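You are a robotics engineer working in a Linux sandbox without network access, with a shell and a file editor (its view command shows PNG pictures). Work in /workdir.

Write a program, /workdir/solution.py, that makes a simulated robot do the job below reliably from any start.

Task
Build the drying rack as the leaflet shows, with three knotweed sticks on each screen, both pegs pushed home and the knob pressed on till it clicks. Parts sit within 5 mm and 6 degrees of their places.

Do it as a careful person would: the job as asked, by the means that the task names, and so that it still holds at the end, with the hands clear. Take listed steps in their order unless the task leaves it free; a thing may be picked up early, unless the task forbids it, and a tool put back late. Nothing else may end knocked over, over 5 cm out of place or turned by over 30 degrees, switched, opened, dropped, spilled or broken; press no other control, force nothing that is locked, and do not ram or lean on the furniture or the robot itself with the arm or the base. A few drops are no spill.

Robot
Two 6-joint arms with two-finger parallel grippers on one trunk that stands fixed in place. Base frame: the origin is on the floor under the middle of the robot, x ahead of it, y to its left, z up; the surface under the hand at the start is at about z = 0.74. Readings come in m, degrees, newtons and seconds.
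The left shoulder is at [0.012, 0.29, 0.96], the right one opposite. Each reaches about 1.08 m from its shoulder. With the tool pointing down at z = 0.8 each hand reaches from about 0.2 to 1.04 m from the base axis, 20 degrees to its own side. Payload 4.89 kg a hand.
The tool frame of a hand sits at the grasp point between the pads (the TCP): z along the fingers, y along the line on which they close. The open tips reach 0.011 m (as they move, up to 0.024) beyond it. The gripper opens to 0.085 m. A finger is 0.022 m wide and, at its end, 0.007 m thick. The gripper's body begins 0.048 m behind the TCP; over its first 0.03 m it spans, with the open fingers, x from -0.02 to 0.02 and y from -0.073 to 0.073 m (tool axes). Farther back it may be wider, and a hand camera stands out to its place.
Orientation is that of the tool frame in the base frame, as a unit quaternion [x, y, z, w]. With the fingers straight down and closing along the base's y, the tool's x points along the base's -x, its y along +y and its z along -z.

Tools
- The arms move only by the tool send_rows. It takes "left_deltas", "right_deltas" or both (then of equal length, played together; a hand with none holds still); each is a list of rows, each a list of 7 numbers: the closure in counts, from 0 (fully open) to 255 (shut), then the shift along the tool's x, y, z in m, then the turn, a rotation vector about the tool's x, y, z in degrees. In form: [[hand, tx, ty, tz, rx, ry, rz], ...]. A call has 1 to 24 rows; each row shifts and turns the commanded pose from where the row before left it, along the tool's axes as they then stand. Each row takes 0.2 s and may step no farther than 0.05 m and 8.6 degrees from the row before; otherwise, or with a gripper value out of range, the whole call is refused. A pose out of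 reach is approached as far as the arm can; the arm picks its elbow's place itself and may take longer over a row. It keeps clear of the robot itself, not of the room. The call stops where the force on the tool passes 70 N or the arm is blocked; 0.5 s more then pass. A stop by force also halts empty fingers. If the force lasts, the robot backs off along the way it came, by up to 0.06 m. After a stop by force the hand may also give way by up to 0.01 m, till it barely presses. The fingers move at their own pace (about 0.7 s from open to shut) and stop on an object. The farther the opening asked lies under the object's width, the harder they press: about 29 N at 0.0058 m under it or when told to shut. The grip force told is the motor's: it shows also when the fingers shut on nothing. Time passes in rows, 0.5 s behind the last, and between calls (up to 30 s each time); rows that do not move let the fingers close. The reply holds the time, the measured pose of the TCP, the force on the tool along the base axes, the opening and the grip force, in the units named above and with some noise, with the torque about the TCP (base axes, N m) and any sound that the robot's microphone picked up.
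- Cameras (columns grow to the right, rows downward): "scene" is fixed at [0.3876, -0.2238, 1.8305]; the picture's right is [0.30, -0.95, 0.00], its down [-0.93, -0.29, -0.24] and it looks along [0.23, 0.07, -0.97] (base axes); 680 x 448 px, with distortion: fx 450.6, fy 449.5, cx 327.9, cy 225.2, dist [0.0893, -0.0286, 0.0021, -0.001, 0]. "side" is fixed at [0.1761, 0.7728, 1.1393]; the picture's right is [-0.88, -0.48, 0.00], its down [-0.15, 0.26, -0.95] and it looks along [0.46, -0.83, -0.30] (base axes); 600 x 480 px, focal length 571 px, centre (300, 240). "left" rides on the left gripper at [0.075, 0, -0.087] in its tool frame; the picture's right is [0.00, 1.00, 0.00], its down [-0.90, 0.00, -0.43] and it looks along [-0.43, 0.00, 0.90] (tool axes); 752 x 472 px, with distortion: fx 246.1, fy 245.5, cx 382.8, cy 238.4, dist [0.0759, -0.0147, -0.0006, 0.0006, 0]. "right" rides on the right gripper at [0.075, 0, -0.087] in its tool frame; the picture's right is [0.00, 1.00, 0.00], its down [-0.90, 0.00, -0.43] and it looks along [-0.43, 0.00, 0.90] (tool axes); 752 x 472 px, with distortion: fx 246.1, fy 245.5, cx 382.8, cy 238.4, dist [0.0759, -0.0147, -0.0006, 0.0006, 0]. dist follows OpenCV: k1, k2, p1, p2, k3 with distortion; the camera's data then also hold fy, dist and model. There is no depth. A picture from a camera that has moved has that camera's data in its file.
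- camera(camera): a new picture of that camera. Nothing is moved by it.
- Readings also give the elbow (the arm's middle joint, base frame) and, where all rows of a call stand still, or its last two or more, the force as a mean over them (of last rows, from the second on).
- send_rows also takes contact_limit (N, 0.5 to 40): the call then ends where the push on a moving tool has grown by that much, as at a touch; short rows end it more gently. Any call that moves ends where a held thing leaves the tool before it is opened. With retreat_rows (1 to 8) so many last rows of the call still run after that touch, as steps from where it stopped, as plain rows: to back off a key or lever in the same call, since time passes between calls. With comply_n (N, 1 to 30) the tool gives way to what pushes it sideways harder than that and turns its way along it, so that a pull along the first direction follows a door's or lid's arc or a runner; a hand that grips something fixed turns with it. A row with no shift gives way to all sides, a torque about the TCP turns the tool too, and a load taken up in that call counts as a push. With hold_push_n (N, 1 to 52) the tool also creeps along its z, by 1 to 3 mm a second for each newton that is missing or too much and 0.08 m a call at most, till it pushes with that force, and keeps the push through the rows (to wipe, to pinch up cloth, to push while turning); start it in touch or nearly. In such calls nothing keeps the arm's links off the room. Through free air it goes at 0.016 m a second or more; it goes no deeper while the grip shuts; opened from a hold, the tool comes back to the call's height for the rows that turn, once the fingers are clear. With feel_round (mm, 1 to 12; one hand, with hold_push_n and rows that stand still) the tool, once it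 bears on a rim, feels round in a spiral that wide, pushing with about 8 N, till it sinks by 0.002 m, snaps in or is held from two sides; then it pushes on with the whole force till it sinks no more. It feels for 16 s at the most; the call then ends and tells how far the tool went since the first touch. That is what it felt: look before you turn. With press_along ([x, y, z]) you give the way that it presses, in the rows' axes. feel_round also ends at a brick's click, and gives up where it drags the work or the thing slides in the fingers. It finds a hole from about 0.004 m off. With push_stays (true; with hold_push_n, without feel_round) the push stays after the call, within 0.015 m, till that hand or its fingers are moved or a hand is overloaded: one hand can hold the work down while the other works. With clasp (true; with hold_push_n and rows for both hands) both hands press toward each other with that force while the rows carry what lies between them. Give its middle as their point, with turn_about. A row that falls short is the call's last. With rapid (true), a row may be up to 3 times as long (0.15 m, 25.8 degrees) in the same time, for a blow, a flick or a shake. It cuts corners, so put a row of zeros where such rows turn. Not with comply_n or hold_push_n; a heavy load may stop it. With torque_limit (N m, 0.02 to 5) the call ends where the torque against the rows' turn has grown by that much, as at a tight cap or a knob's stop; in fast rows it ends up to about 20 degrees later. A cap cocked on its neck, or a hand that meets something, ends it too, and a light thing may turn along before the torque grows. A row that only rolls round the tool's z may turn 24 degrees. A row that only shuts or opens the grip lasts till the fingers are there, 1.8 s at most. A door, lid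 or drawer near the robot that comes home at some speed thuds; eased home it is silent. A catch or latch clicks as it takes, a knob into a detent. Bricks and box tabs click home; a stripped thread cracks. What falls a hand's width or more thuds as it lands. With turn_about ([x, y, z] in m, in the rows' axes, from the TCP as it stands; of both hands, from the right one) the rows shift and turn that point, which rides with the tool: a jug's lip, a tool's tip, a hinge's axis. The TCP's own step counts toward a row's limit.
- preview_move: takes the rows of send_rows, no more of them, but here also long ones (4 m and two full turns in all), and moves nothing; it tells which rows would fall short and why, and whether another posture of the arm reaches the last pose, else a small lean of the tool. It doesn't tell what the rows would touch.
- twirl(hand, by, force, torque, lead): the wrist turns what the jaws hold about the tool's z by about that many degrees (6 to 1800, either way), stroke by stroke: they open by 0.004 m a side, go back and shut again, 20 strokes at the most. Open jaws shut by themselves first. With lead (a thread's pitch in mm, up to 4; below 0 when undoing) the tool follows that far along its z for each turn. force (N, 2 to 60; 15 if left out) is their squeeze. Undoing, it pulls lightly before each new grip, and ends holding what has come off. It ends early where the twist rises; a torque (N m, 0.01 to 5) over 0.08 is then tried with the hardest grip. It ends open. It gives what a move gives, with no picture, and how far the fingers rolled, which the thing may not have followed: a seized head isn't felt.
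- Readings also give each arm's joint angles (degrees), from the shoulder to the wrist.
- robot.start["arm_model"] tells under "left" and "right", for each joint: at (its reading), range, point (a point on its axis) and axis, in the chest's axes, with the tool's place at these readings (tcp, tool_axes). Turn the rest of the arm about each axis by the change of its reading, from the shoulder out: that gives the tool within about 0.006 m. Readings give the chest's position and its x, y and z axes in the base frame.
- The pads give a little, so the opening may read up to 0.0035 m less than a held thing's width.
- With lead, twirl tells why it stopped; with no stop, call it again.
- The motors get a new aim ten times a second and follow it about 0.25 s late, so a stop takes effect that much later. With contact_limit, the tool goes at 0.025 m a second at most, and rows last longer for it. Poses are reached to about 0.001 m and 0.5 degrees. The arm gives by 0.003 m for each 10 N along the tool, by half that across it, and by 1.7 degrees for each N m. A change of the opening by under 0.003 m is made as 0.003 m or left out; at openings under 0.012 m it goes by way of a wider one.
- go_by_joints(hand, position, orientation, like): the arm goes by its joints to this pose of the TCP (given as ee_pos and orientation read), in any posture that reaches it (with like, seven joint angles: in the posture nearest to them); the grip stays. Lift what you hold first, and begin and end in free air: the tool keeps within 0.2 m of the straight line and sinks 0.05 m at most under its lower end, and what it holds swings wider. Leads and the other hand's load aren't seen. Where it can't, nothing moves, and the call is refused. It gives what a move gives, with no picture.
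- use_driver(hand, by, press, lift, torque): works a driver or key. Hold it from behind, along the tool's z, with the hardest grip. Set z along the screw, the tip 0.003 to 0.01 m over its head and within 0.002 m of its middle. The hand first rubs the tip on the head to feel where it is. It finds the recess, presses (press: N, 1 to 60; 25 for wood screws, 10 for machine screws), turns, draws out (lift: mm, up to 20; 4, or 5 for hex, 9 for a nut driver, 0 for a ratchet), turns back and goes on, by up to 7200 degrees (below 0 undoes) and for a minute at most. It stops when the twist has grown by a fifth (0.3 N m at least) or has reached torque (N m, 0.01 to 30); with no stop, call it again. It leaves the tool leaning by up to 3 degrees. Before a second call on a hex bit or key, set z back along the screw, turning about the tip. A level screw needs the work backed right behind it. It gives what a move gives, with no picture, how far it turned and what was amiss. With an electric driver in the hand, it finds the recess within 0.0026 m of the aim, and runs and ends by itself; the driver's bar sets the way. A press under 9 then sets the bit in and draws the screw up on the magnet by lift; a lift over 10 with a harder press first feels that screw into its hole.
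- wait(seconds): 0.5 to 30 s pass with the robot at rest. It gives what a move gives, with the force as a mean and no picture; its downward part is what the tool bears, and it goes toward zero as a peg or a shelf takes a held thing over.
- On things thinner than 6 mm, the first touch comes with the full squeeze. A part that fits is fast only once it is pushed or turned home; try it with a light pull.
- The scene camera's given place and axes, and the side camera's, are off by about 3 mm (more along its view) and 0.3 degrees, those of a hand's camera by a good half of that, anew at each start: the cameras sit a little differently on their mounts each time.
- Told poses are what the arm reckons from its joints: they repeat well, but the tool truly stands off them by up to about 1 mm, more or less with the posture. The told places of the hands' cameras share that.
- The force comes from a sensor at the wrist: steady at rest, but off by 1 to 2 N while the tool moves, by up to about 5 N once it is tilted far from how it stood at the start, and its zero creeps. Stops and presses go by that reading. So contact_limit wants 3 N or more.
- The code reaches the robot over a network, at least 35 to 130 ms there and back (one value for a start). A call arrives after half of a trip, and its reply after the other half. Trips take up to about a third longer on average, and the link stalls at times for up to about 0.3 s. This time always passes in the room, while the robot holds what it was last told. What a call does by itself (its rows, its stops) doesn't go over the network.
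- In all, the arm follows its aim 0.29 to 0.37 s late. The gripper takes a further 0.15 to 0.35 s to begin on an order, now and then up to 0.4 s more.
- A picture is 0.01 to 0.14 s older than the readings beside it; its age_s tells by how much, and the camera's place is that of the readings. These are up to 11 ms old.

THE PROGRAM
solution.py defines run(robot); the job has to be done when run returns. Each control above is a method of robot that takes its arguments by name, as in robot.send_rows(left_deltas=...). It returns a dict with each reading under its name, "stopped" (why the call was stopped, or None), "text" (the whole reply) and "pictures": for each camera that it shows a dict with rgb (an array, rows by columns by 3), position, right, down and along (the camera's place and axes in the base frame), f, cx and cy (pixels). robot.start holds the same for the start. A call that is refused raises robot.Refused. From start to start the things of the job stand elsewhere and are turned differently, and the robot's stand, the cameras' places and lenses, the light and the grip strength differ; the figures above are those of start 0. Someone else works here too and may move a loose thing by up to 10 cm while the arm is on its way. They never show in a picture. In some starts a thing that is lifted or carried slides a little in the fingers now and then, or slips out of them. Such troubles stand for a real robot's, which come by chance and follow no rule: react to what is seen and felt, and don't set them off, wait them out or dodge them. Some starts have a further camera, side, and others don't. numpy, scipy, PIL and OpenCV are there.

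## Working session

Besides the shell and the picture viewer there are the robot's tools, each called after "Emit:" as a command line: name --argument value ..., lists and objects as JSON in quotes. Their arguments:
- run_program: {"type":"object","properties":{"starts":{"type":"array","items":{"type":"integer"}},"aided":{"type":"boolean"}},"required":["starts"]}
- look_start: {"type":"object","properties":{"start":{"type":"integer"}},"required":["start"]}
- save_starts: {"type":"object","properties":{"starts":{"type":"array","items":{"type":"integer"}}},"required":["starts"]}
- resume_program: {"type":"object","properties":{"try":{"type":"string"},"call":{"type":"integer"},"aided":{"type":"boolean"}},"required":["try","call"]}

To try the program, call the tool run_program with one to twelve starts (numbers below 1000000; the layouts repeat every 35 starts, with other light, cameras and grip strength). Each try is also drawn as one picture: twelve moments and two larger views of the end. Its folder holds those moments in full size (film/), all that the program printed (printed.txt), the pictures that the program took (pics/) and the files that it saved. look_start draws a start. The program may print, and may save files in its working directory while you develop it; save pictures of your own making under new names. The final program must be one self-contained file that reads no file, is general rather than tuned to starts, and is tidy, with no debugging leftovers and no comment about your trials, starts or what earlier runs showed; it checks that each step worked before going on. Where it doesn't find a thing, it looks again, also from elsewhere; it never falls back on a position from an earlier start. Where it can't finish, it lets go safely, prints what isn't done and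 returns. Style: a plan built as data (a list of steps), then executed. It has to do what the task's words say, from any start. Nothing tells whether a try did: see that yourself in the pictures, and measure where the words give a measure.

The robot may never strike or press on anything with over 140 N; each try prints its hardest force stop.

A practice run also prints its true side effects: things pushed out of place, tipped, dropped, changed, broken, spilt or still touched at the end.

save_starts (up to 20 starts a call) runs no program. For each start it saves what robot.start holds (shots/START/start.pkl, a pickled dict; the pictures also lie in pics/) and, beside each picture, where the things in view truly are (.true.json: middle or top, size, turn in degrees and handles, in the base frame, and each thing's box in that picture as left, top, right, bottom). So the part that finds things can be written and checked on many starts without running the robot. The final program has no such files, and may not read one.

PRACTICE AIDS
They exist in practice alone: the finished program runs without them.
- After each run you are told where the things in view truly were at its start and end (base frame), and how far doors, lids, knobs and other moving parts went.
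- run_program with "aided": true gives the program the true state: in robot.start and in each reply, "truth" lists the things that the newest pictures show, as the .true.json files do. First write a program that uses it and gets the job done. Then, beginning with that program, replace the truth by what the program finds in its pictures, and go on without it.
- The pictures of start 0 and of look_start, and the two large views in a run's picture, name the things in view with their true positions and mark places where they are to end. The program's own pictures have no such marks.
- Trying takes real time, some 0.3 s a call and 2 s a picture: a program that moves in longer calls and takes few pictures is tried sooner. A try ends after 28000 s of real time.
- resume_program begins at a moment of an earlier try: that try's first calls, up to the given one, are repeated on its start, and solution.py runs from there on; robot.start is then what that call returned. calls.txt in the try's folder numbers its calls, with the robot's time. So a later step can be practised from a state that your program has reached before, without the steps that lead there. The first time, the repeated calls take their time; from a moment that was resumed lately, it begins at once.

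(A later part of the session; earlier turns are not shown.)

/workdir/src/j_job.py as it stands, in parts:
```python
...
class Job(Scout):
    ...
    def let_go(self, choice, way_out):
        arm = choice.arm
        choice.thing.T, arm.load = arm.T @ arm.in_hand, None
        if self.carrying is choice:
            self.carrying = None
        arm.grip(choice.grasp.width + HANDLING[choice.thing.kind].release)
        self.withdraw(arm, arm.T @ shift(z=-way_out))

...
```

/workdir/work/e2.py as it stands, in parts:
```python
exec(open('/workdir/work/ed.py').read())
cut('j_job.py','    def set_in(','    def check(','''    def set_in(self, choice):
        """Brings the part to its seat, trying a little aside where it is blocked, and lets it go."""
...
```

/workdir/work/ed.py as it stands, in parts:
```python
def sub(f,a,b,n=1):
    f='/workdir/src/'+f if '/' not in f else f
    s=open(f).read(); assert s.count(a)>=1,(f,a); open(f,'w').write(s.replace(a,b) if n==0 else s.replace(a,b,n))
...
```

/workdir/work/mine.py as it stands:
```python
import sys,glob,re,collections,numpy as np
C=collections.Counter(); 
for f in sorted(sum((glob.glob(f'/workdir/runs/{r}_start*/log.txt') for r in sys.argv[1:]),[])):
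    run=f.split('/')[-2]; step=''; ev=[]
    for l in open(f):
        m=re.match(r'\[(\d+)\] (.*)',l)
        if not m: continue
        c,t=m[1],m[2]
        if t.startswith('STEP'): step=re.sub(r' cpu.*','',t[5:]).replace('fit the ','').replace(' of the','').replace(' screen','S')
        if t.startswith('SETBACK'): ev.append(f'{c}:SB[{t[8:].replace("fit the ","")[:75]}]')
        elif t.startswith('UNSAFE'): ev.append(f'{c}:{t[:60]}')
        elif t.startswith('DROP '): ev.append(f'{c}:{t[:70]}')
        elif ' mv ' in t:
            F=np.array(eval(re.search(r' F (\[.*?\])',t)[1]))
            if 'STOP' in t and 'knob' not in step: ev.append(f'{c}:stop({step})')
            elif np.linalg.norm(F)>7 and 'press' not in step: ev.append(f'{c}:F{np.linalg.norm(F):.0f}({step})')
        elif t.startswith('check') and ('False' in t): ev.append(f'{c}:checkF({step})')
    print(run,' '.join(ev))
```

Emit:
run_program --starts '[400,401,402,403,404,405,406,407,408,409,410,411]'

```text
start 400: the program ran to its end; ended at 816 s after 496 calls; force stops 0; side effects: none; picture: runs/032_start400/film.png
truly, at the start (base frame, m): drying rack base middle [0.521, -0.15, 0.756], turned -98.0 degrees; rack side middle [0.371, -0.551, 0.848], turned -93.0 degrees; rack side middle [0.521, -0.551, 0.848], turned 87.0 degrees; top rail middle [0.45, -0.476, 0.755], turned -3.0 degrees; peeled knotweed stick middle [0.269, -0.237, 0.748], turned 88.0 degrees; peeled knotweed stick middle [0.345, -0.135, 0.748], turned -116.0 degrees; peeled knotweed stick middle [0.667, -0.44, 0.748], turned 133.0 degrees; peeled knotweed stick middle [0.424, -0.365, 0.757], turned -93.0 degrees; peeled knotweed stick middle [0.621, -0.188, 0.748], turned -87.0 degrees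; peeled knotweed stick middle [0.485, -0.368, 0.757], turned -93.0 degrees; peeled knotweed stick middle [0.516, -0.369, 0.757], turned -93.0 degrees; peeled knotweed stick middle [0.547, -0.371, 0.757], turned -93.0 degrees; peeled knotweed stick middle [0.578, -0.372, 0.757], turned -93.0 degrees; slatted screen middle [0.342, 0.02, 0.76], turned -12.0 degrees; slatted screen middle [0.53, 0.05, 0.76], turned -90.0 degrees; slatted screen middle [0.53, 0.203, 0.76], turned -90.0 degrees
truly, at the end (base frame, m): drying rack base middle [0.521, -0.15, 0.756], turned -98.0 degrees; rack side middle [0.529, -0.089, 0.846], turned -98.0 degrees; rack side middle [0.513, -0.211, 0.846], turned 83.0 degrees; top rail middle [0.521, -0.15, 0.92], turned 83.0 degrees; peeled knotweed stick middle [0.555, -0.153, 0.884], turned 82.0 degrees; peeled knotweed stick middle [0.488, -0.145, 0.8], turned -98.0 degrees; peeled knotweed stick middle [0.522, -0.15, 0.842], turned 83.0 degrees; peeled knotweed stick middle [0.488, -0.145, 0.884], turned -98.0 degrees; peeled knotweed stick middle [0.522, -0.151, 0.8], turned -98.0 degrees; peeled knotweed stick middle [0.555, -0.154, 0.842], turned -98.0 degrees; peeled knotweed stick middle [0.522, -0.15, 0.884], turned -98.0 degrees; peeled knotweed stick middle [0.487, -0.146, 0.842], turned -98.0 degrees; peeled knotweed stick middle [0.555, -0.155, 0.8], turned -98.0 degrees; slatted screen middle [0.51, -0.149, 0.799], turned -98.0 degrees; slatted screen middle [0.51, -0.148, 0.841], turned -98.0 degrees; slatted screen middle [0.51, -0.148, 0.883], turned -98.0 degrees
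fit the back stick of the bottom screen: no free way was found
The drying rack is built.

start 401: the program ran to its end; ended at 830 s after 481 calls; force stops 0; side effects: none; picture: runs/032_start401/film.png
truly, at the start (base frame, m): drying rack base middle [0.756, -0.099, 0.756], turned 6.0 degrees; rack side middle [0.635, -0.444, 0.848], turned -90.0 degrees; rack side middle [0.785, -0.436, 0.848], turned 90.0 degrees; top rail middle [0.71, -0.365, 0.755], turned 0.0 degrees; peeled knotweed stick middle [0.534, -0.151, 0.748], turned -85.0 degrees; peeled knotweed stick middle [0.616, -0.255, 0.757], turned -90.0 degrees; peeled knotweed stick middle [0.647, -0.255, 0.757], turned -90.0 degrees; peeled knotweed stick middle [0.678, -0.255, 0.757], turned -90.0 degrees; peeled knotweed stick middle [0.709, -0.255, 0.757], turned -90.0 degrees; peeled knotweed stick middle [0.74, -0.255, 0.757], turned -90.0 degrees; peeled knotweed stick middle [0.771, -0.255, 0.757], turned -90.0 degrees; peeled knotweed stick middle [0.802, -0.255, 0.757], turned -90.0 degrees; peeled knotweed stick middle [0.898, -0.293, 0.748], turned -87.0 degrees; slatted screen middle [0.593, 0.137, 0.76], turned -172.0 degrees; slatted screen middle [0.774, 0.141, 0.76], turned -89.0 degrees; slatted screen middle [0.866, 0.307, 0.759], turned -83.0 degrees
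truly, at the end (base frame, m): drying rack base middle [0.756, -0.099, 0.756], turned 6.0 degrees; rack side middle [0.694, -0.106, 0.846], turned 6.0 degrees; rack side middle [0.818, -0.093, 0.846], turned -174.0 degrees; top rail middle [0.756, -0.1, 0.92], turned 6.0 degrees; peeled knotweed stick middle [0.754, -0.066, 0.8], turned -174.0 degrees; peeled knotweed stick middle [0.76, -0.134, 0.842], turned 5.0 degrees; peeled knotweed stick middle [0.752, -0.065, 0.884], turned 5.0 degrees; peeled knotweed stick middle [0.759, -0.133, 0.884], turned -175.0 degrees; peeled knotweed stick middle [0.755, -0.099, 0.884], turned -175.0 degrees; peeled knotweed stick middle [0.756, -0.1, 0.842], turned -174.0 degrees; peeled knotweed stick middle [0.76, -0.134, 0.8], turned 6.0 degrees; peeled knotweed stick middle [0.752, -0.066, 0.842], turned -174.0 degrees; peeled knotweed stick middle [0.754, -0.1, 0.8], turned 6.0 degrees; slatted screen middle [0.756, -0.088, 0.799], turned -174.0 degrees; slatted screen middle [0.756, -0.088, 0.841], turned -174.0 degrees; slatted screen middle [0.754, -0.087, 0.883], turned -175.0 degrees
fit the middle screen: the screen has slipped out of the fingers
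The drying rack is built.

start 402: the program ran to its end; ended at 826 s after 500 calls; force stops 0; side effects: none; picture: runs/032_start402/film.png
truly, at the start (base frame, m): drying rack base middle [0.782, -0.145, 0.756], turned -87.0 degrees; rack side middle [0.635, -0.544, 0.848], turned -90.0 degrees; rack side middle [0.785, -0.536, 0.848], turned 90.0 degrees; top rail middle [0.71, -0.465, 0.755], turned 0.0 degrees; peeled knotweed stick middle [0.744, -0.638, 0.748], turned -57.0 degrees; peeled knotweed stick middle [0.616, -0.355, 0.757], turned -90.0 degrees; peeled knotweed stick middle [0.647, -0.355, 0.757], turned -90.0 degrees; peeled knotweed stick middle [0.633, -0.268, 0.748], turned 177.0 degrees; peeled knotweed stick middle [0.709, -0.355, 0.757], turned -90.0 degrees; peeled knotweed stick middle [0.74, -0.355, 0.757], turned -90.0 degrees; peeled knotweed stick middle [0.771, -0.355, 0.757], turned -90.0 degrees; peeled knotweed stick middle [0.879, -0.146, 0.748], turned 87.0 degrees; peeled knotweed stick middle [0.866, -0.409, 0.756], turned 3.0 degrees; slatted screen middle [0.626, 0.058, 0.76], turned -91.0 degrees; slatted screen middle [0.773, 0.055, 0.76], turned -91.0 degrees; slatted screen middle [0.865, 0.209, 0.759], turned -93.0 degrees
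truly, at the end (base frame, m): drying rack base middle [0.782, -0.145, 0.756], turned -87.0 degrees; rack side middle [0.779, -0.083, 0.846], turned -87.0 degrees; rack side middle [0.786, -0.207, 0.846], turned 93.0 degrees; top rail middle [0.783, -0.145, 0.92], turned 93.0 degrees; peeled knotweed stick middle [0.784, -0.145, 0.884], turned -87.0 degrees; peeled knotweed stick middle [0.749, -0.147, 0.884], turned -87.0 degrees; peeled knotweed stick middle [0.816, -0.143, 0.842], turned -87.0 degrees; peeled knotweed stick middle [0.782, -0.145, 0.8], turned 93.0 degrees; peeled knotweed stick middle [0.783, -0.145, 0.842], turned -87.0 degrees; peeled knotweed stick middle [0.749, -0.146, 0.842], turned -87.0 degrees; peeled knotweed stick middle [0.816, -0.143, 0.8], turned -87.0 degrees; peeled knotweed stick middle [0.749, -0.148, 0.8], turned -87.0 degrees; peeled knotweed stick middle [0.817, -0.142, 0.884], turned 93.0 degrees; slatted screen middle [0.771, -0.146, 0.841], turned -87.0 degrees; slatted screen middle [0.77, -0.146, 0.799], turned -87.0 degrees; slatted screen middle [0.771, -0.145, 0.883], turned -87.0 degrees
fit the rail: the rail has slipped out of the fingers
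The drying rack is built.

start 403: the program ran to its end; ended at 793 s after 454 calls; force stops 0; side effects: none; picture: runs/032_start403/film.png
truly, at the start (base frame, m): drying rack base middle [0.718, -0.16, 0.756], turned 24.0 degrees; rack side middle [0.585, -0.544, 0.848], turned -90.0 degrees; rack side middle [0.735, -0.536, 0.848], turned 90.0 degrees; top rail middle [0.66, -0.465, 0.755], turned 0.0 degrees; peeled knotweed stick middle [0.495, -0.298, 0.748], turned -90.0 degrees; peeled knotweed stick middle [0.566, -0.355, 0.757], turned -90.0 degrees; peeled knotweed stick middle [0.597, -0.355, 0.757], turned -90.0 degrees; peeled knotweed stick middle [0.903, -0.439, 0.748], turned 144.0 degrees; peeled knotweed stick middle [0.659, -0.355, 0.757], turned -90.0 degrees; peeled knotweed stick middle [0.69, -0.355, 0.757], turned -90.0 degrees; peeled knotweed stick middle [0.721, -0.355, 0.757], turned -90.0 degrees; peeled knotweed stick middle [0.752, -0.355, 0.757], turned -90.0 degrees; peeled knotweed stick middle [0.783, -0.355, 0.757], turned -90.0 degrees; slatted screen middle [0.576, 0.04, 0.76], turned -92.0 degrees; slatted screen middle [0.723, 0.035, 0.76], turned -92.0 degrees; slatted screen middle [0.728, 0.188, 0.76], turned -92.0 degrees
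truly, at the end (base frame, m): drying rack base middle [0.718, -0.16, 0.756], turned 24.0 degrees; rack side middle [0.662, -0.186, 0.846], turned 24.0 degrees; rack side middle [0.775, -0.136, 0.846], turned -156.0 degrees; top rail middle [0.719, -0.161, 0.92], turned 24.0 degrees; peeled knotweed stick middle [0.734, -0.192, 0.884], turned -156.0 degrees; peeled knotweed stick middle [0.705, -0.13, 0.842], turned -156.0 degrees; peeled knotweed stick middle [0.732, -0.193, 0.8], turned -156.0 degrees; peeled knotweed stick middle [0.719, -0.162, 0.8], turned -156.0 degrees; peeled knotweed stick middle [0.719, -0.161, 0.884], turned -156.0 degrees; peeled knotweed stick middle [0.705, -0.13, 0.884], turned -156.0 degrees; peeled knotweed stick middle [0.733, -0.193, 0.842], turned -156.0 degrees; peeled knotweed stick middle [0.718, -0.161, 0.842], turned -156.0 degrees; peeled knotweed stick middle [0.706, -0.131, 0.8], turned -156.0 degrees; slatted screen middle [0.714, -0.15, 0.883], turned -156.0 degrees; slatted screen middle [0.714, -0.15, 0.799], turned -156.0 degrees; slatted screen middle [0.715, -0.15, 0.841], turned -156.0 degrees
fit the top screen: the screen has slipped out of the fingers
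The drying rack is built.

start 404: the program ran to its end; ended at 993 s after 593 calls; force stops 0; side effects: none; picture: runs/032_start404/film.png
truly, at the start (base frame, m): drying rack base middle [0.764, -0.214, 0.756], turned -91.0 degrees; rack side middle [0.585, -0.594, 0.848], turned -90.0 degrees; rack side middle [0.735, -0.586, 0.848], turned 90.0 degrees; top rail middle [0.66, -0.515, 0.755], turned 0.0 degrees; peeled knotweed stick middle [0.479, -0.38, 0.748], turned -88.0 degrees; peeled knotweed stick middle [0.567, -0.405, 0.757], turned -90.0 degrees; peeled knotweed stick middle [0.598, -0.405, 0.757], turned -90.0 degrees; peeled knotweed stick middle [0.629, -0.405, 0.757], turned -90.0 degrees; peeled knotweed stick middle [0.66, -0.405, 0.757], turned -90.0 degrees; peeled knotweed stick middle [0.617, -0.284, 0.748], turned 19.0 degrees; peeled knotweed stick middle [0.722, -0.405, 0.757], turned -90.0 degrees; peeled knotweed stick middle [0.753, -0.405, 0.757], turned -90.0 degrees; peeled knotweed stick middle [0.841, -0.464, 0.754], turned -176.0 degrees; slatted screen middle [0.547, 0.011, 0.76], turned -166.0 degrees; slatted screen middle [0.719, 0.006, 0.76], turned -89.0 degrees; slatted screen middle [0.717, 0.159, 0.76], turned -89.0 degrees
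truly, at the end (base frame, m): drying rack base middle [0.764, -0.214, 0.756], turned -91.0 degrees; rack side middle [0.765, -0.152, 0.846], turned -91.0 degrees; rack side middle [0.763, -0.276, 0.846], turned 89.0 degrees; top rail middle [0.764, -0.214, 0.92], turned 89.0 degrees; peeled knotweed stick middle [0.731, -0.213, 0.8], turned -90.0 degrees; peeled knotweed stick middle [0.798, -0.217, 0.842], turned -91.0 degrees; peeled knotweed stick middle [0.73, -0.215, 0.884], turned -91.0 degrees; peeled knotweed stick middle [0.765, -0.214, 0.884], turned -91.0 degrees; peeled knotweed stick middle [0.799, -0.215, 0.884], turned -91.0 degrees; peeled knotweed stick middle [0.765, -0.213, 0.8], turned -91.0 degrees; peeled knotweed stick middle [0.73, -0.216, 0.842], turned -90.0 degrees; peeled knotweed stick middle [0.765, -0.215, 0.842], turned -91.0 degrees; peeled knotweed stick middle [0.799, -0.213, 0.8], turned -91.0 degrees; slatted screen middle [0.752, -0.214, 0.883], turned -91.0 degrees; slatted screen middle [0.753, -0.214, 0.799], turned -91.0 degrees; slatted screen middle [0.752, -0.214, 0.841], turned -91.0 degrees
fit the top screen: the fingers have no room at the screen
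fit the knob: the knob has slipped out of the fingers
The drying rack is built.

start 405: the program ran to its end; ended at 826 s after 499 calls; force stops 0; side effects: none; picture: runs/032_start405/film.png
truly, at the start (base frame, m): drying rack base middle [0.674, -0.158, 0.756], turned -100.0 degrees; rack side middle [0.528, -0.548, 0.848], turned -91.0 degrees; rack side middle [0.678, -0.542, 0.848], turned 89.0 degrees; top rail middle [0.605, -0.47, 0.755], turned -1.0 degrees; peeled knotweed stick middle [0.432, -0.194, 0.748], turned -100.0 degrees; peeled knotweed stick middle [0.513, -0.358, 0.757], turned -91.0 degrees; peeled knotweed stick middle [0.544, -0.359, 0.757], turned -91.0 degrees; peeled knotweed stick middle [0.569, -0.23, 0.748], turned -87.0 degrees; peeled knotweed stick middle [0.494, -0.105, 0.748], turned -74.0 degrees; peeled knotweed stick middle [0.637, -0.361, 0.757], turned -91.0 degrees; peeled knotweed stick middle [0.668, -0.361, 0.757], turned -91.0 degrees; peeled knotweed stick middle [0.699, -0.362, 0.757], turned -91.0 degrees; peeled knotweed stick middle [0.778, -0.423, 0.754], turned 155.0 degrees; slatted screen middle [0.537, 0.049, 0.76], turned -90.0 degrees; slatted screen middle [0.684, 0.05, 0.76], turned -90.0 degrees; slatted screen middle [0.683, 0.203, 0.76], turned -90.0 degrees
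truly, at the end (base frame, m): drying rack base middle [0.674, -0.158, 0.756], turned -100.0 degrees; rack side middle [0.685, -0.097, 0.846], turned -100.0 degrees; rack side middle [0.664, -0.219, 0.846], turned 80.0 degrees; top rail middle [0.674, -0.158, 0.92], turned 80.0 degrees; peeled knotweed stick middle [0.676, -0.158, 0.8], turned -99.0 degrees; peeled knotweed stick middle [0.708, -0.164, 0.842], turned -100.0 degrees; peeled knotweed stick middle [0.674, -0.158, 0.842], turned -100.0 degrees; peeled knotweed stick middle [0.641, -0.153, 0.842], turned -99.0 degrees; peeled knotweed stick middle [0.642, -0.152, 0.8], turned -100.0 degrees; peeled knotweed stick middle [0.708, -0.164, 0.884], turned -100.0 degrees; peeled knotweed stick middle [0.675, -0.158, 0.884], turned -100.0 degrees; peeled knotweed stick middle [0.708, -0.164, 0.8], turned -100.0 degrees; peeled knotweed stick middle [0.642, -0.153, 0.884], turned 80.0 degrees; slatted screen middle [0.663, -0.156, 0.841], turned -100.0 degrees; slatted screen middle [0.663, -0.157, 0.799], turned -100.0 degrees; slatted screen middle [0.663, -0.156, 0.883], turned -100.0 degrees
fit the rail: the rail has slipped out of the fingers
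fit the rail: the fingers have no room at the rail
The drying rack is built.

start 406: the program ran to its end; ended at 791 s after 496 calls; force stops 0; side effects: none; picture: runs/032_start406/film.png
truly, at the start (base frame, m): drying rack base middle [0.717, -0.177, 0.756], turned 177.0 degrees; rack side middle [0.585, -0.544, 0.848], turned -90.0 degrees; rack side middle [0.735, -0.536, 0.848], turned 90.0 degrees; top rail middle [0.702, -0.454, 0.755], turned 178.0 degrees; peeled knotweed stick middle [0.69, -0.605, 0.748], turned 6.0 degrees; peeled knotweed stick middle [0.566, -0.355, 0.757], turned -90.0 degrees; peeled knotweed stick middle [0.597, -0.355, 0.757], turned -90.0 degrees; peeled knotweed stick middle [0.628, -0.355, 0.757], turned -90.0 degrees; peeled knotweed stick middle [0.659, -0.355, 0.757], turned -90.0 degrees; peeled knotweed stick middle [0.69, -0.355, 0.757], turned -90.0 degrees; peeled knotweed stick middle [0.721, -0.355, 0.757], turned -90.0 degrees; peeled knotweed stick middle [0.832, -0.322, 0.748], turned 90.0 degrees; peeled knotweed stick middle [0.783, -0.355, 0.757], turned -90.0 degrees; slatted screen middle [0.585, 0.029, 0.76], turned -94.0 degrees; slatted screen middle [0.738, -0.005, 0.76], turned -89.0 degrees; slatted screen middle [0.798, 0.173, 0.76], turned 174.0 degrees
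truly, at the end (base frame, m): drying rack base middle [0.717, -0.177, 0.756], turned 177.0 degrees; rack side middle [0.655, -0.175, 0.846], turned -2.0 degrees; rack side middle [0.779, -0.18, 0.846], turned 178.0 degrees; top rail middle [0.717, -0.177, 0.92], turned 178.0 degrees; peeled knotweed stick middle [0.718, -0.144, 0.8], turned -2.0 degrees; peeled knotweed stick middle [0.714, -0.213, 0.884], turned 178.0 degrees; peeled knotweed stick middle [0.716, -0.177, 0.884], turned -2.0 degrees; peeled knotweed stick middle [0.717, -0.144, 0.884], turned 177.0 degrees; peeled knotweed stick middle [0.716, -0.212, 0.842], turned 177.0 degrees; peeled knotweed stick middle [0.717, -0.177, 0.842], turned -3.0 degrees; peeled knotweed stick middle [0.719, -0.143, 0.842], turned 177.0 degrees; peeled knotweed stick middle [0.714, -0.212, 0.8], turned -2.0 degrees; peeled knotweed stick middle [0.716, -0.178, 0.8], turned -2.0 degrees; slatted screen middle [0.716, -0.166, 0.883], turned 178.0 degrees; slatted screen middle [0.717, -0.166, 0.841], turned 177.0 degrees; slatted screen middle [0.718, -0.166, 0.799], turned 178.0 degrees
fit the bottom screen: the screen has slipped out of the fingers
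fit the knob: the knob does not go in
"solution.py", line 2147, in line_up
    self.sight_load(arm, view, 0.5)
    ~~~~~~~~~~~~~~~^^^^^^^^^^^^^^^^
  File "solution.py", line 1921, in sight_load
    thing.T = arm.T @ arm.in_hand
    ^^^^^^^
AttributeError: 'NoneType' object has no attribute 'T' and no __dict__ for setting new attributes

start 407: the program ran to its end; ended at 712 s after 336 calls; force stops 0; side effects: none; picture: runs/032_start407/film.png
truly, at the start (base frame, m): drying rack base middle [0.664, -0.088, 0.756], turned -14.0 degrees; rack side middle [0.526, -0.496, 0.848], turned -91.0 degrees; rack side middle [0.676, -0.49, 0.848], turned 89.0 degrees; top rail middle [0.602, -0.418, 0.755], turned -1.0 degrees; peeled knotweed stick middle [0.475, -0.048, 0.748], turned 144.0 degrees; peeled knotweed stick middle [0.5, -0.213, 0.748], turned 19.0 degrees; peeled knotweed stick middle [0.541, -0.307, 0.757], turned -91.0 degrees; peeled knotweed stick middle [0.572, -0.307, 0.757], turned -91.0 degrees; peeled knotweed stick middle [0.603, -0.308, 0.757], turned -91.0 degrees; peeled knotweed stick middle [0.634, -0.308, 0.757], turned -91.0 degrees; peeled knotweed stick middle [0.665, -0.309, 0.757], turned -91.0 degrees; peeled knotweed stick middle [0.696, -0.309, 0.757], turned -91.0 degrees; peeled knotweed stick middle [0.798, -0.316, 0.748], turned -86.0 degrees; slatted screen middle [0.506, 0.103, 0.76], turned 26.0 degrees; slatted screen middle [0.686, 0.081, 0.76], turned 88.0 degrees; slatted screen middle [0.68, 0.253, 0.76], turned -90.0 degrees
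truly, at the end (base frame, m): drying rack base middle [0.664, -0.088, 0.756], turned -14.0 degrees; rack side middle [0.526, -0.496, 0.848], turned -91.0 degrees; rack side middle [0.643, -0.121, 0.781], turned 32.0 degrees; top rail middle [0.602, -0.418, 0.755], turned -1.0 degrees; peeled knotweed stick middle [0.475, -0.048, 0.748], turned 144.0 degrees; peeled knotweed stick middle [0.5, -0.213, 0.748], turned 19.0 degrees; peeled knotweed stick middle [0.541, -0.307, 0.757], turned -91.0 degrees; peeled knotweed stick middle [0.572, -0.307, 0.757], turned -91.0 degrees; peeled knotweed stick middle [0.603, -0.308, 0.757], turned -91.0 degrees; peeled knotweed stick middle [0.634, -0.308, 0.757], turned -91.0 degrees; peeled knotweed stick middle [0.665, -0.309, 0.757], turned -91.0 degrees; peeled knotweed stick middle [0.696, -0.309, 0.757], turned -91.0 degrees; peeled knotweed stick middle [0.798, -0.316, 0.748], turned -86.0 degrees; slatted screen middle [0.506, 0.103, 0.76], turned 26.0 degrees; slatted screen middle [0.686, 0.081, 0.76], turned 88.0 degrees; slatted screen middle [0.68, 0.253, 0.76], turned -90.0 degrees
fit the first side: the side has slipped out of the fingers
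fit the first side: no side can be taken and set in
fit the first side: no side can be taken and set in
fit the first side: no side can be taken and set in
fit the first side: no side can be taken and set in
fit the first side: no side can be taken and set in
fit the first side: no side can be taken and set in
fit the first side: no side can be taken and set in
fit the first side: no side can be taken and set in
fit the first side: no side can be taken and set in
Not done: fit the first side; fit the second side; fit the bottom screen; fit the front stick of the bottom screen; fit the middle stick of the bottom screen; fit the back stick of the bottom screen; fit the middle screen; fit the front stick of the middle screen; fit the middle stick of the middle screen; fit the back stick of the middle screen; fit the top screen; fit the front stick of the top screen; fit the middle stick of the top screen; fit the back stick of the top screen; fit the rail; fit the first peg; push home the first peg; fit the second peg; push home the second peg; fit the knob; press on the knob

start 408: the program ran to its end; ended at 696 s after 370 calls; force stops 0; side effects: none; picture: runs/032_start408/film.png
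truly, at the start (base frame, m): drying rack base middle [0.686, -0.097, 0.756], turned -89.0 degrees; rack side middle [0.535, -0.494, 0.848], turned -90.0 degrees; rack side middle [0.685, -0.486, 0.848], turned 90.0 degrees; top rail middle [0.61, -0.415, 0.755], turned 0.0 degrees; peeled knotweed stick middle [0.581, -0.581, 0.748], turned 129.0 degrees; peeled knotweed stick middle [0.516, -0.305, 0.757], turned -90.0 degrees; peeled knotweed stick middle [0.547, -0.305, 0.757], turned -90.0 degrees; peeled knotweed stick middle [0.578, -0.305, 0.757], turned -90.0 degrees; peeled knotweed stick middle [0.537, -0.211, 0.748], turned 8.0 degrees; peeled knotweed stick middle [0.64, -0.305, 0.757], turned -90.0 degrees; peeled knotweed stick middle [0.671, -0.305, 0.757], turned -90.0 degrees; peeled knotweed stick middle [0.781, -0.202, 0.748], turned 91.0 degrees; peeled knotweed stick middle [0.733, -0.305, 0.757], turned -90.0 degrees; slatted screen middle [0.546, 0.098, 0.76], turned -87.0 degrees; slatted screen middle [0.693, 0.106, 0.76], turned -87.0 degrees; slatted screen middle [0.685, 0.259, 0.76], turned -87.0 degrees
truly, at the end (base frame, m): drying rack base middle [0.686, -0.097, 0.756], turned -89.0 degrees; rack side middle [0.686, -0.035, 0.846], turned -89.0 degrees; rack side middle [0.688, -0.159, 0.846], turned 90.0 degrees; top rail middle [0.565, -0.412, 0.755], turned 3.0 degrees; peeled knotweed stick middle [0.581, -0.581, 0.748], turned 129.0 degrees; peeled knotweed stick middle [0.516, -0.305, 0.757], turned -90.0 degrees; peeled knotweed stick middle [0.547, -0.305, 0.757], turned -90.0 degrees; peeled knotweed stick middle [0.721, -0.096, 0.8], turned -89.0 degrees; peeled knotweed stick middle [0.537, -0.211, 0.748], turned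 8.0 degrees; peeled knotweed stick middle [0.64, -0.305, 0.757], turned -90.0 degrees; peeled knotweed stick middle [0.653, -0.097, 0.8], turned -89.0 degrees; peeled knotweed stick middle [0.687, -0.097, 0.8], turned 91.0 degrees; peeled knotweed stick middle [0.733, -0.304, 0.757], turned -90.0 degrees; slatted screen middle [0.546, 0.098, 0.76], turned -87.0 degrees; slatted screen middle [0.675, -0.097, 0.799], turned -89.0 degrees; slatted screen middle [0.685, 0.259, 0.76], turned -87.0 degrees
fit the back stick of the bottom screen: the stick is not in its place
fit the back stick of the bottom screen: the stick does not go in
"solution.py", line 2147, in line_up
    self.sight_load(arm, view, 0.5)
    ~~~~~~~~~~~~~~~^^^^^^^^^^^^^^^^
  File "solution.py", line 1921, in sight_load
    thing.T = arm.T @ arm.in_hand
    ^^^^^^^
AttributeError: 'NoneType' object has no attribute 'T' and no __dict__ for setting new attributes

start 409: the program ran to its end; ended at 803 s after 469 calls; force stops 0; side effects: none; picture: runs/032_start409/film.png
truly, at the start (base frame, m): drying rack base middle [0.731, -0.156, 0.756], turned -89.0 degrees; rack side middle [0.585, -0.544, 0.848], turned -90.0 degrees; rack side middle [0.735, -0.536, 0.848], turned 90.0 degrees; top rail middle [0.66, -0.465, 0.755], turned 0.0 degrees; peeled knotweed stick middle [0.489, -0.296, 0.748], turned 92.0 degrees; peeled knotweed stick middle [0.566, -0.355, 0.757], turned -90.0 degrees; peeled knotweed stick middle [0.597, -0.355, 0.757], turned -90.0 degrees; peeled knotweed stick middle [0.628, -0.355, 0.757], turned -90.0 degrees; peeled knotweed stick middle [0.659, -0.355, 0.757], turned -90.0 degrees; peeled knotweed stick middle [0.69, -0.355, 0.757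], turned -90.0 degrees; peeled knotweed stick middle [0.598, -0.23, 0.748], turned -97.0 degrees; peeled knotweed stick middle [0.832, -0.397, 0.748], turned -101.0 degrees; peeled knotweed stick middle [0.783, -0.355, 0.757], turned -90.0 degrees; slatted screen middle [0.562, 0.008, 0.76], turned 109.0 degrees; slatted screen middle [0.734, 0.044, 0.76], turned -90.0 degrees; slatted screen middle [0.769, 0.203, 0.76], turned 89.0 degrees
truly, at the end (base frame, m): drying rack base middle [0.731, -0.156, 0.756], turned -89.0 degrees; rack side middle [0.73, -0.094, 0.846], turned -89.0 degrees; rack side middle [0.733, -0.218, 0.846], turned 92.0 degrees; top rail middle [0.732, -0.156, 0.92], turned 92.0 degrees; peeled knotweed stick middle [0.732, -0.155, 0.8], turned 91.0 degrees; peeled knotweed stick middle [0.732, -0.156, 0.884], turned -88.0 degrees; peeled knotweed stick middle [0.698, -0.158, 0.884], turned -88.0 degrees; peeled knotweed stick middle [0.765, -0.156, 0.842], turned -88.0 degrees; peeled knotweed stick middle [0.733, -0.157, 0.842], turned -89.0 degrees; peeled knotweed stick middle [0.698, -0.157, 0.842], turned -89.0 degrees; peeled knotweed stick middle [0.698, -0.157, 0.8], turned -88.0 degrees; peeled knotweed stick middle [0.766, -0.155, 0.884], turned -89.0 degrees; peeled knotweed stick middle [0.766, -0.155, 0.8], turned 91.0 degrees; slatted screen middle [0.72, -0.156, 0.841], turned -89.0 degrees; slatted screen middle [0.72, -0.157, 0.799], turned -89.0 degrees; slatted screen middle [0.72, -0.157, 0.883], turned -89.0 degrees
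fit the rail: the rail has slipped out of the fingers
The drying rack is built.

start 410: the program ran to its end; ended at 892 s after 500 calls; force stops 0; side effects: none; picture: runs/032_start410/film.png
truly, at the start (base frame, m): drying rack base middle [0.734, -0.097, 0.756], turned -3.0 degrees; rack side middle [0.585, -0.494, 0.848], turned -90.0 degrees; rack side middle [0.735, -0.486, 0.848], turned 90.0 degrees; top rail middle [0.66, -0.415, 0.755], turned 0.0 degrees; peeled knotweed stick middle [0.535, -0.305, 0.757], turned -90.0 degrees; peeled knotweed stick middle [0.601, -0.195, 0.748], turned 0.0 degrees; peeled knotweed stick middle [0.597, -0.305, 0.757], turned -90.0 degrees; peeled knotweed stick middle [0.628, -0.305, 0.757], turned -90.0 degrees; peeled knotweed stick middle [0.659, -0.305, 0.757], turned -90.0 degrees; peeled knotweed stick middle [0.69, -0.305, 0.757], turned -90.0 degrees; peeled knotweed stick middle [0.721, -0.305, 0.757], turned -90.0 degrees; peeled knotweed stick middle [0.752, -0.305, 0.757], turned -90.0 degrees; peeled knotweed stick middle [0.863, -0.358, 0.748], turned 90.0 degrees; slatted screen middle [0.552, 0.112, 0.76], turned -81.0 degrees; slatted screen middle [0.726, 0.081, 0.76], turned 9.0 degrees; slatted screen middle [0.73, 0.253, 0.76], turned -90.0 degrees
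truly, at the end (base frame, m): drying rack base middle [0.734, -0.097, 0.756], turned -3.0 degrees; rack side middle [0.672, -0.094, 0.846], turned -3.0 degrees; rack side middle [0.795, -0.101, 0.846], turned 177.0 degrees; top rail middle [0.734, -0.098, 0.92], turned -3.0 degrees; peeled knotweed stick middle [0.732, -0.131, 0.842], turned -3.0 degrees; peeled knotweed stick middle [0.736, -0.064, 0.8], turned -3.0 degrees; peeled knotweed stick middle [0.736, -0.063, 0.884], turned 177.0 degrees; peeled knotweed stick middle [0.734, -0.097, 0.884], turned -3.0 degrees; peeled knotweed stick middle [0.733, -0.098, 0.842], turned -3.0 degrees; peeled knotweed stick middle [0.734, -0.063, 0.842], turned -3.0 degrees; peeled knotweed stick middle [0.731, -0.132, 0.8], turned -4.0 degrees; peeled knotweed stick middle [0.732, -0.098, 0.8], turned -4.0 degrees; peeled knotweed stick middle [0.732, -0.132, 0.884], turned 176.0 degrees; slatted screen middle [0.735, -0.086, 0.799], turned 177.0 degrees; slatted screen middle [0.735, -0.086, 0.883], turned 177.0 degrees; slatted screen middle [0.734, -0.085, 0.841], turned 177.0 degrees
fit the second side: the side has slipped out of the fingers
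The drying rack is built.

start 411: the program ran to its end; ended at 884 s after 499 calls; force stops 0; side effects: none; picture: runs/032_start411/film.png
truly, at the start (base frame, m): drying rack base middle [0.591, -0.21, 0.756], turned -93.0 degrees; rack side middle [0.416, -0.603, 0.848], turned -90.0 degrees; rack side middle [0.566, -0.596, 0.848], turned 90.0 degrees; top rail middle [0.492, -0.524, 0.755], turned 0.0 degrees; peeled knotweed stick middle [0.351, -0.159, 0.748], turned 56.0 degrees; peeled knotweed stick middle [0.398, -0.414, 0.757], turned -90.0 degrees; peeled knotweed stick middle [0.429, -0.414, 0.757], turned -90.0 degrees; peeled knotweed stick middle [0.46, -0.414, 0.757], turned -90.0 degrees; peeled knotweed stick middle [0.416, -0.319, 0.748], turned 3.0 degrees; peeled knotweed stick middle [0.458, -0.284, 0.748], turned -179.0 degrees; peeled knotweed stick middle [0.553, -0.415, 0.757], turned -90.0 degrees; peeled knotweed stick middle [0.584, -0.415, 0.757], turned -90.0 degrees; peeled knotweed stick middle [0.704, -0.449, 0.748], turned 87.0 degrees; slatted screen middle [0.403, -0.007, 0.76], turned -75.0 degrees; slatted screen middle [0.58, 0.0, 0.76], turned -90.0 degrees; slatted screen middle [0.58, 0.153, 0.76], turned -90.0 degrees
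truly, at the end (base frame, m): drying rack base middle [0.591, -0.21, 0.756], turned -93.0 degrees; rack side middle [0.588, -0.271, 0.846], turned 87.0 degrees; rack side middle [0.596, -0.148, 0.846], turned -93.0 degrees; top rail middle [0.593, -0.209, 0.92], turned 87.0 degrees; peeled knotweed stick middle [0.558, -0.208, 0.8], turned 86.0 degrees; peeled knotweed stick middle [0.627, -0.211, 0.884], turned -94.0 degrees; peeled knotweed stick middle [0.559, -0.207, 0.884], turned -93.0 degrees; peeled knotweed stick middle [0.626, -0.211, 0.842], turned -94.0 degrees; peeled knotweed stick middle [0.592, -0.209, 0.8], turned 87.0 degrees; peeled knotweed stick middle [0.593, -0.21, 0.884], turned -93.0 degrees; peeled knotweed stick middle [0.592, -0.209, 0.842], turned -94.0 degrees; peeled knotweed stick middle [0.558, -0.207, 0.842], turned -93.0 degrees; peeled knotweed stick middle [0.626, -0.212, 0.8], turned 87.0 degrees; slatted screen middle [0.58, -0.208, 0.799], turned -94.0 degrees; slatted screen middle [0.58, -0.208, 0.841], turned -94.0 degrees; slatted screen middle [0.58, -0.208, 0.883], turned -94.0 degrees
fit the second side: the side has slipped out of the fingers
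fit the second side: the rack is not where it was
The drying rack is built.
```

```bash
cd /workdir; python - <<'EOF'
exec(open('/workdir/work/ed.py').read())
sub('j_job.py','''        if self.carrying is choice:''','''        if self.carrying.arm is arm:''')
EOF
python work/mine.py 032 | cut -c1-1000; grep -h "FLIP\|way up\|turn over" runs/032*/log.txt | cut -c1-150
```

```text
032_start400 90:stop(second side) 184:SB[back stick of the bottom screen no free way was found]
032_start401 61:stop(second side) 166:DROP fit the middle screen travel 0.15 [702.0, 141.0, 968.0] thud 167:SB[middle screen the screen has slipped out of the fingers]
032_start402 66:stop(first side) 350:DROP fit the rail lift 0.32 [710.0, -465.0, 792.0]  351:SB[rail the rail has slipped out of the fingers]
032_start403 42:stop(first side) 228:DROP fit the top screen lift 0.35 [504.0, 42.0, 797.0]  229:SB[top screen the screen has slipped out of the fingers]
032_start404 42:stop(first side) 305:SB[top screen the fingers have no room at the screen] 525:SB[knob the knob has slipped out of the fingers]
032_start405 101:stop(front stick bottomS) 305:DROP fit the rail travel 0.73 [672.0, -263.0, 1001.0] thud 306:SB[rail the rail has slipped out of the fingers] 339:SB[rail the fingers have no room at the rail]
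032_start406 61:stop(second side) 65:stop(second side) 83:DROP fit the bottom screen travel 0.98 [727.0, 47.0, 826.0] thud 84:SB[bottom screen the screen has slipped out of the fingers] 482:SB[knob the knob does not go in]
032_start407 37:DROP fit the first side travel 0.98 [728.0, -104.0, 998.0]  38:SB[first side the side has slipped out of the fingers] 71:SB[first side no side can be taken and set in] 104:SB[first side no side can be taken and set in] 137:SB[first side no side can be taken and set in] 169:SB[first side no side can be taken and set in] 202:SB[first side no side can be taken and set in] 235:SB[first side no side can be taken and set in] 267:SB[first side no side can be taken and set in] 300:SB[first side no side can be taken and set in] 333:SB[first side no side can be taken and set in]
032_start408 176:stop(front stick bottomS) 219:checkF(back stick bottomS) 224:checkF(back stick bottomS) 224:SB[back stick of the bottom screen the stick is not in its place] 329:stop(back stick bottomS) 333:stop(back stick bottomS) 337:stop(back stick bottomS) 341:stop(back stick bottomS) 345:stop(back stick bottomS) 349:stop(back stick bottomS) 353:stop(back stick bottomS) 357:stop(back stick bottomS) 357:SB[back stick of the bottom screen the stick does not go in]
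032_start409 42:stop(first side) 105:stop(front stick bottomS) 319:DROP fit the rail travel 0.11 [667.0, -467.0, 926.0]  320:SB[rail the rail has slipped out of the fingers]
032_start410 86:DROP fit the second side near 0.87 [668.0, -94.0, 974.0]  87:SB[second side the side has slipped out of the fingers]
032_start411 60:DROP fit the second side travel 1.0 [585.0, -308.0, 999.0]  61:SB[second side the side has slipped out of the fingers] 110:SB[second side the rack is not where it was]
[97] FLIP ON PURPOSE rail
[97] turn over left Grasp(tips=(-26.0, 0, 8.309340799861506), camera=0, lean=-35, width=44, depth=0.0, roll=0.0) Grasp(tips=(26, 0, 3.6906592001384935
[112] FLIP FAILED no free way was found
[387] way up e0.91 c0.00 n57 at [709.9, -464.7, 760.4] h0.4
[68] FLIP ON PURPOSE screen
[68] turn over left Grasp(tips=(58.5, -58.35, 14.5), camera=180, lean=-45, width=5.5, depth=0.0, roll=0.0) Grasp(tips=(0, -70.77817459305203, 12.22182
[308] turn over left Grasp(tips=(0, -70.77817459305203, 12.221825406947978), camera=-90, lean=-45, width=16, depth=0.0, roll=180) Grasp(tips=(58.5, -5
[339] way up e0.02 c0.00 n57 at [724.0, -301.3, 764.3] h44.0
[343] way up e0.20 c0.00 n69 at [718.1, -296.2, 763.1] h-136.3
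[343] turn over right Grasp(tips=(60, 0, 3.6906592001384935), camera=180, lean=-35, width=44, depth=0.0, roll=180) Grasp(tips=(8.0, 0, 8.3093407998615
[346] way up e0.01 c0.00 n57 at [723.6, -300.8, 763.4] h-135.9
[349] way up e0.01 c0.00 n114 at [723.6, -300.6, 763.1] h-136.0
[378] way up e0.89 c0.00 n55 at [670.1, 100.9, 760.1] h0.4
[382] way up e0.89 c0.00 n57 at [670.2, 101.2, 760.6] h0.7
[64] FLIP ON PURPOSE rail
[64] turn over left Grasp(tips=(-26.0, 0, 8.309340799861506), camera=0, lean=-35, width=44, depth=0.0, roll=0.0) Grasp(tips=(26, 0, 3.6906592001384935
[255] way up e0.20 c0.00 n207 at [564.5, -404.8, 760.8] h3.0
[284] way up e0.21 c0.00 n195 at [564.3, -405.4, 759.7] h-177.0
[313] way up e0.26 c0.00 n138 at [564.1, -404.9, 761.4] h-177.3
[355] way up e0.91 c0.00 n57 at [667.6, -467.8, 760.5] h-0.0
```

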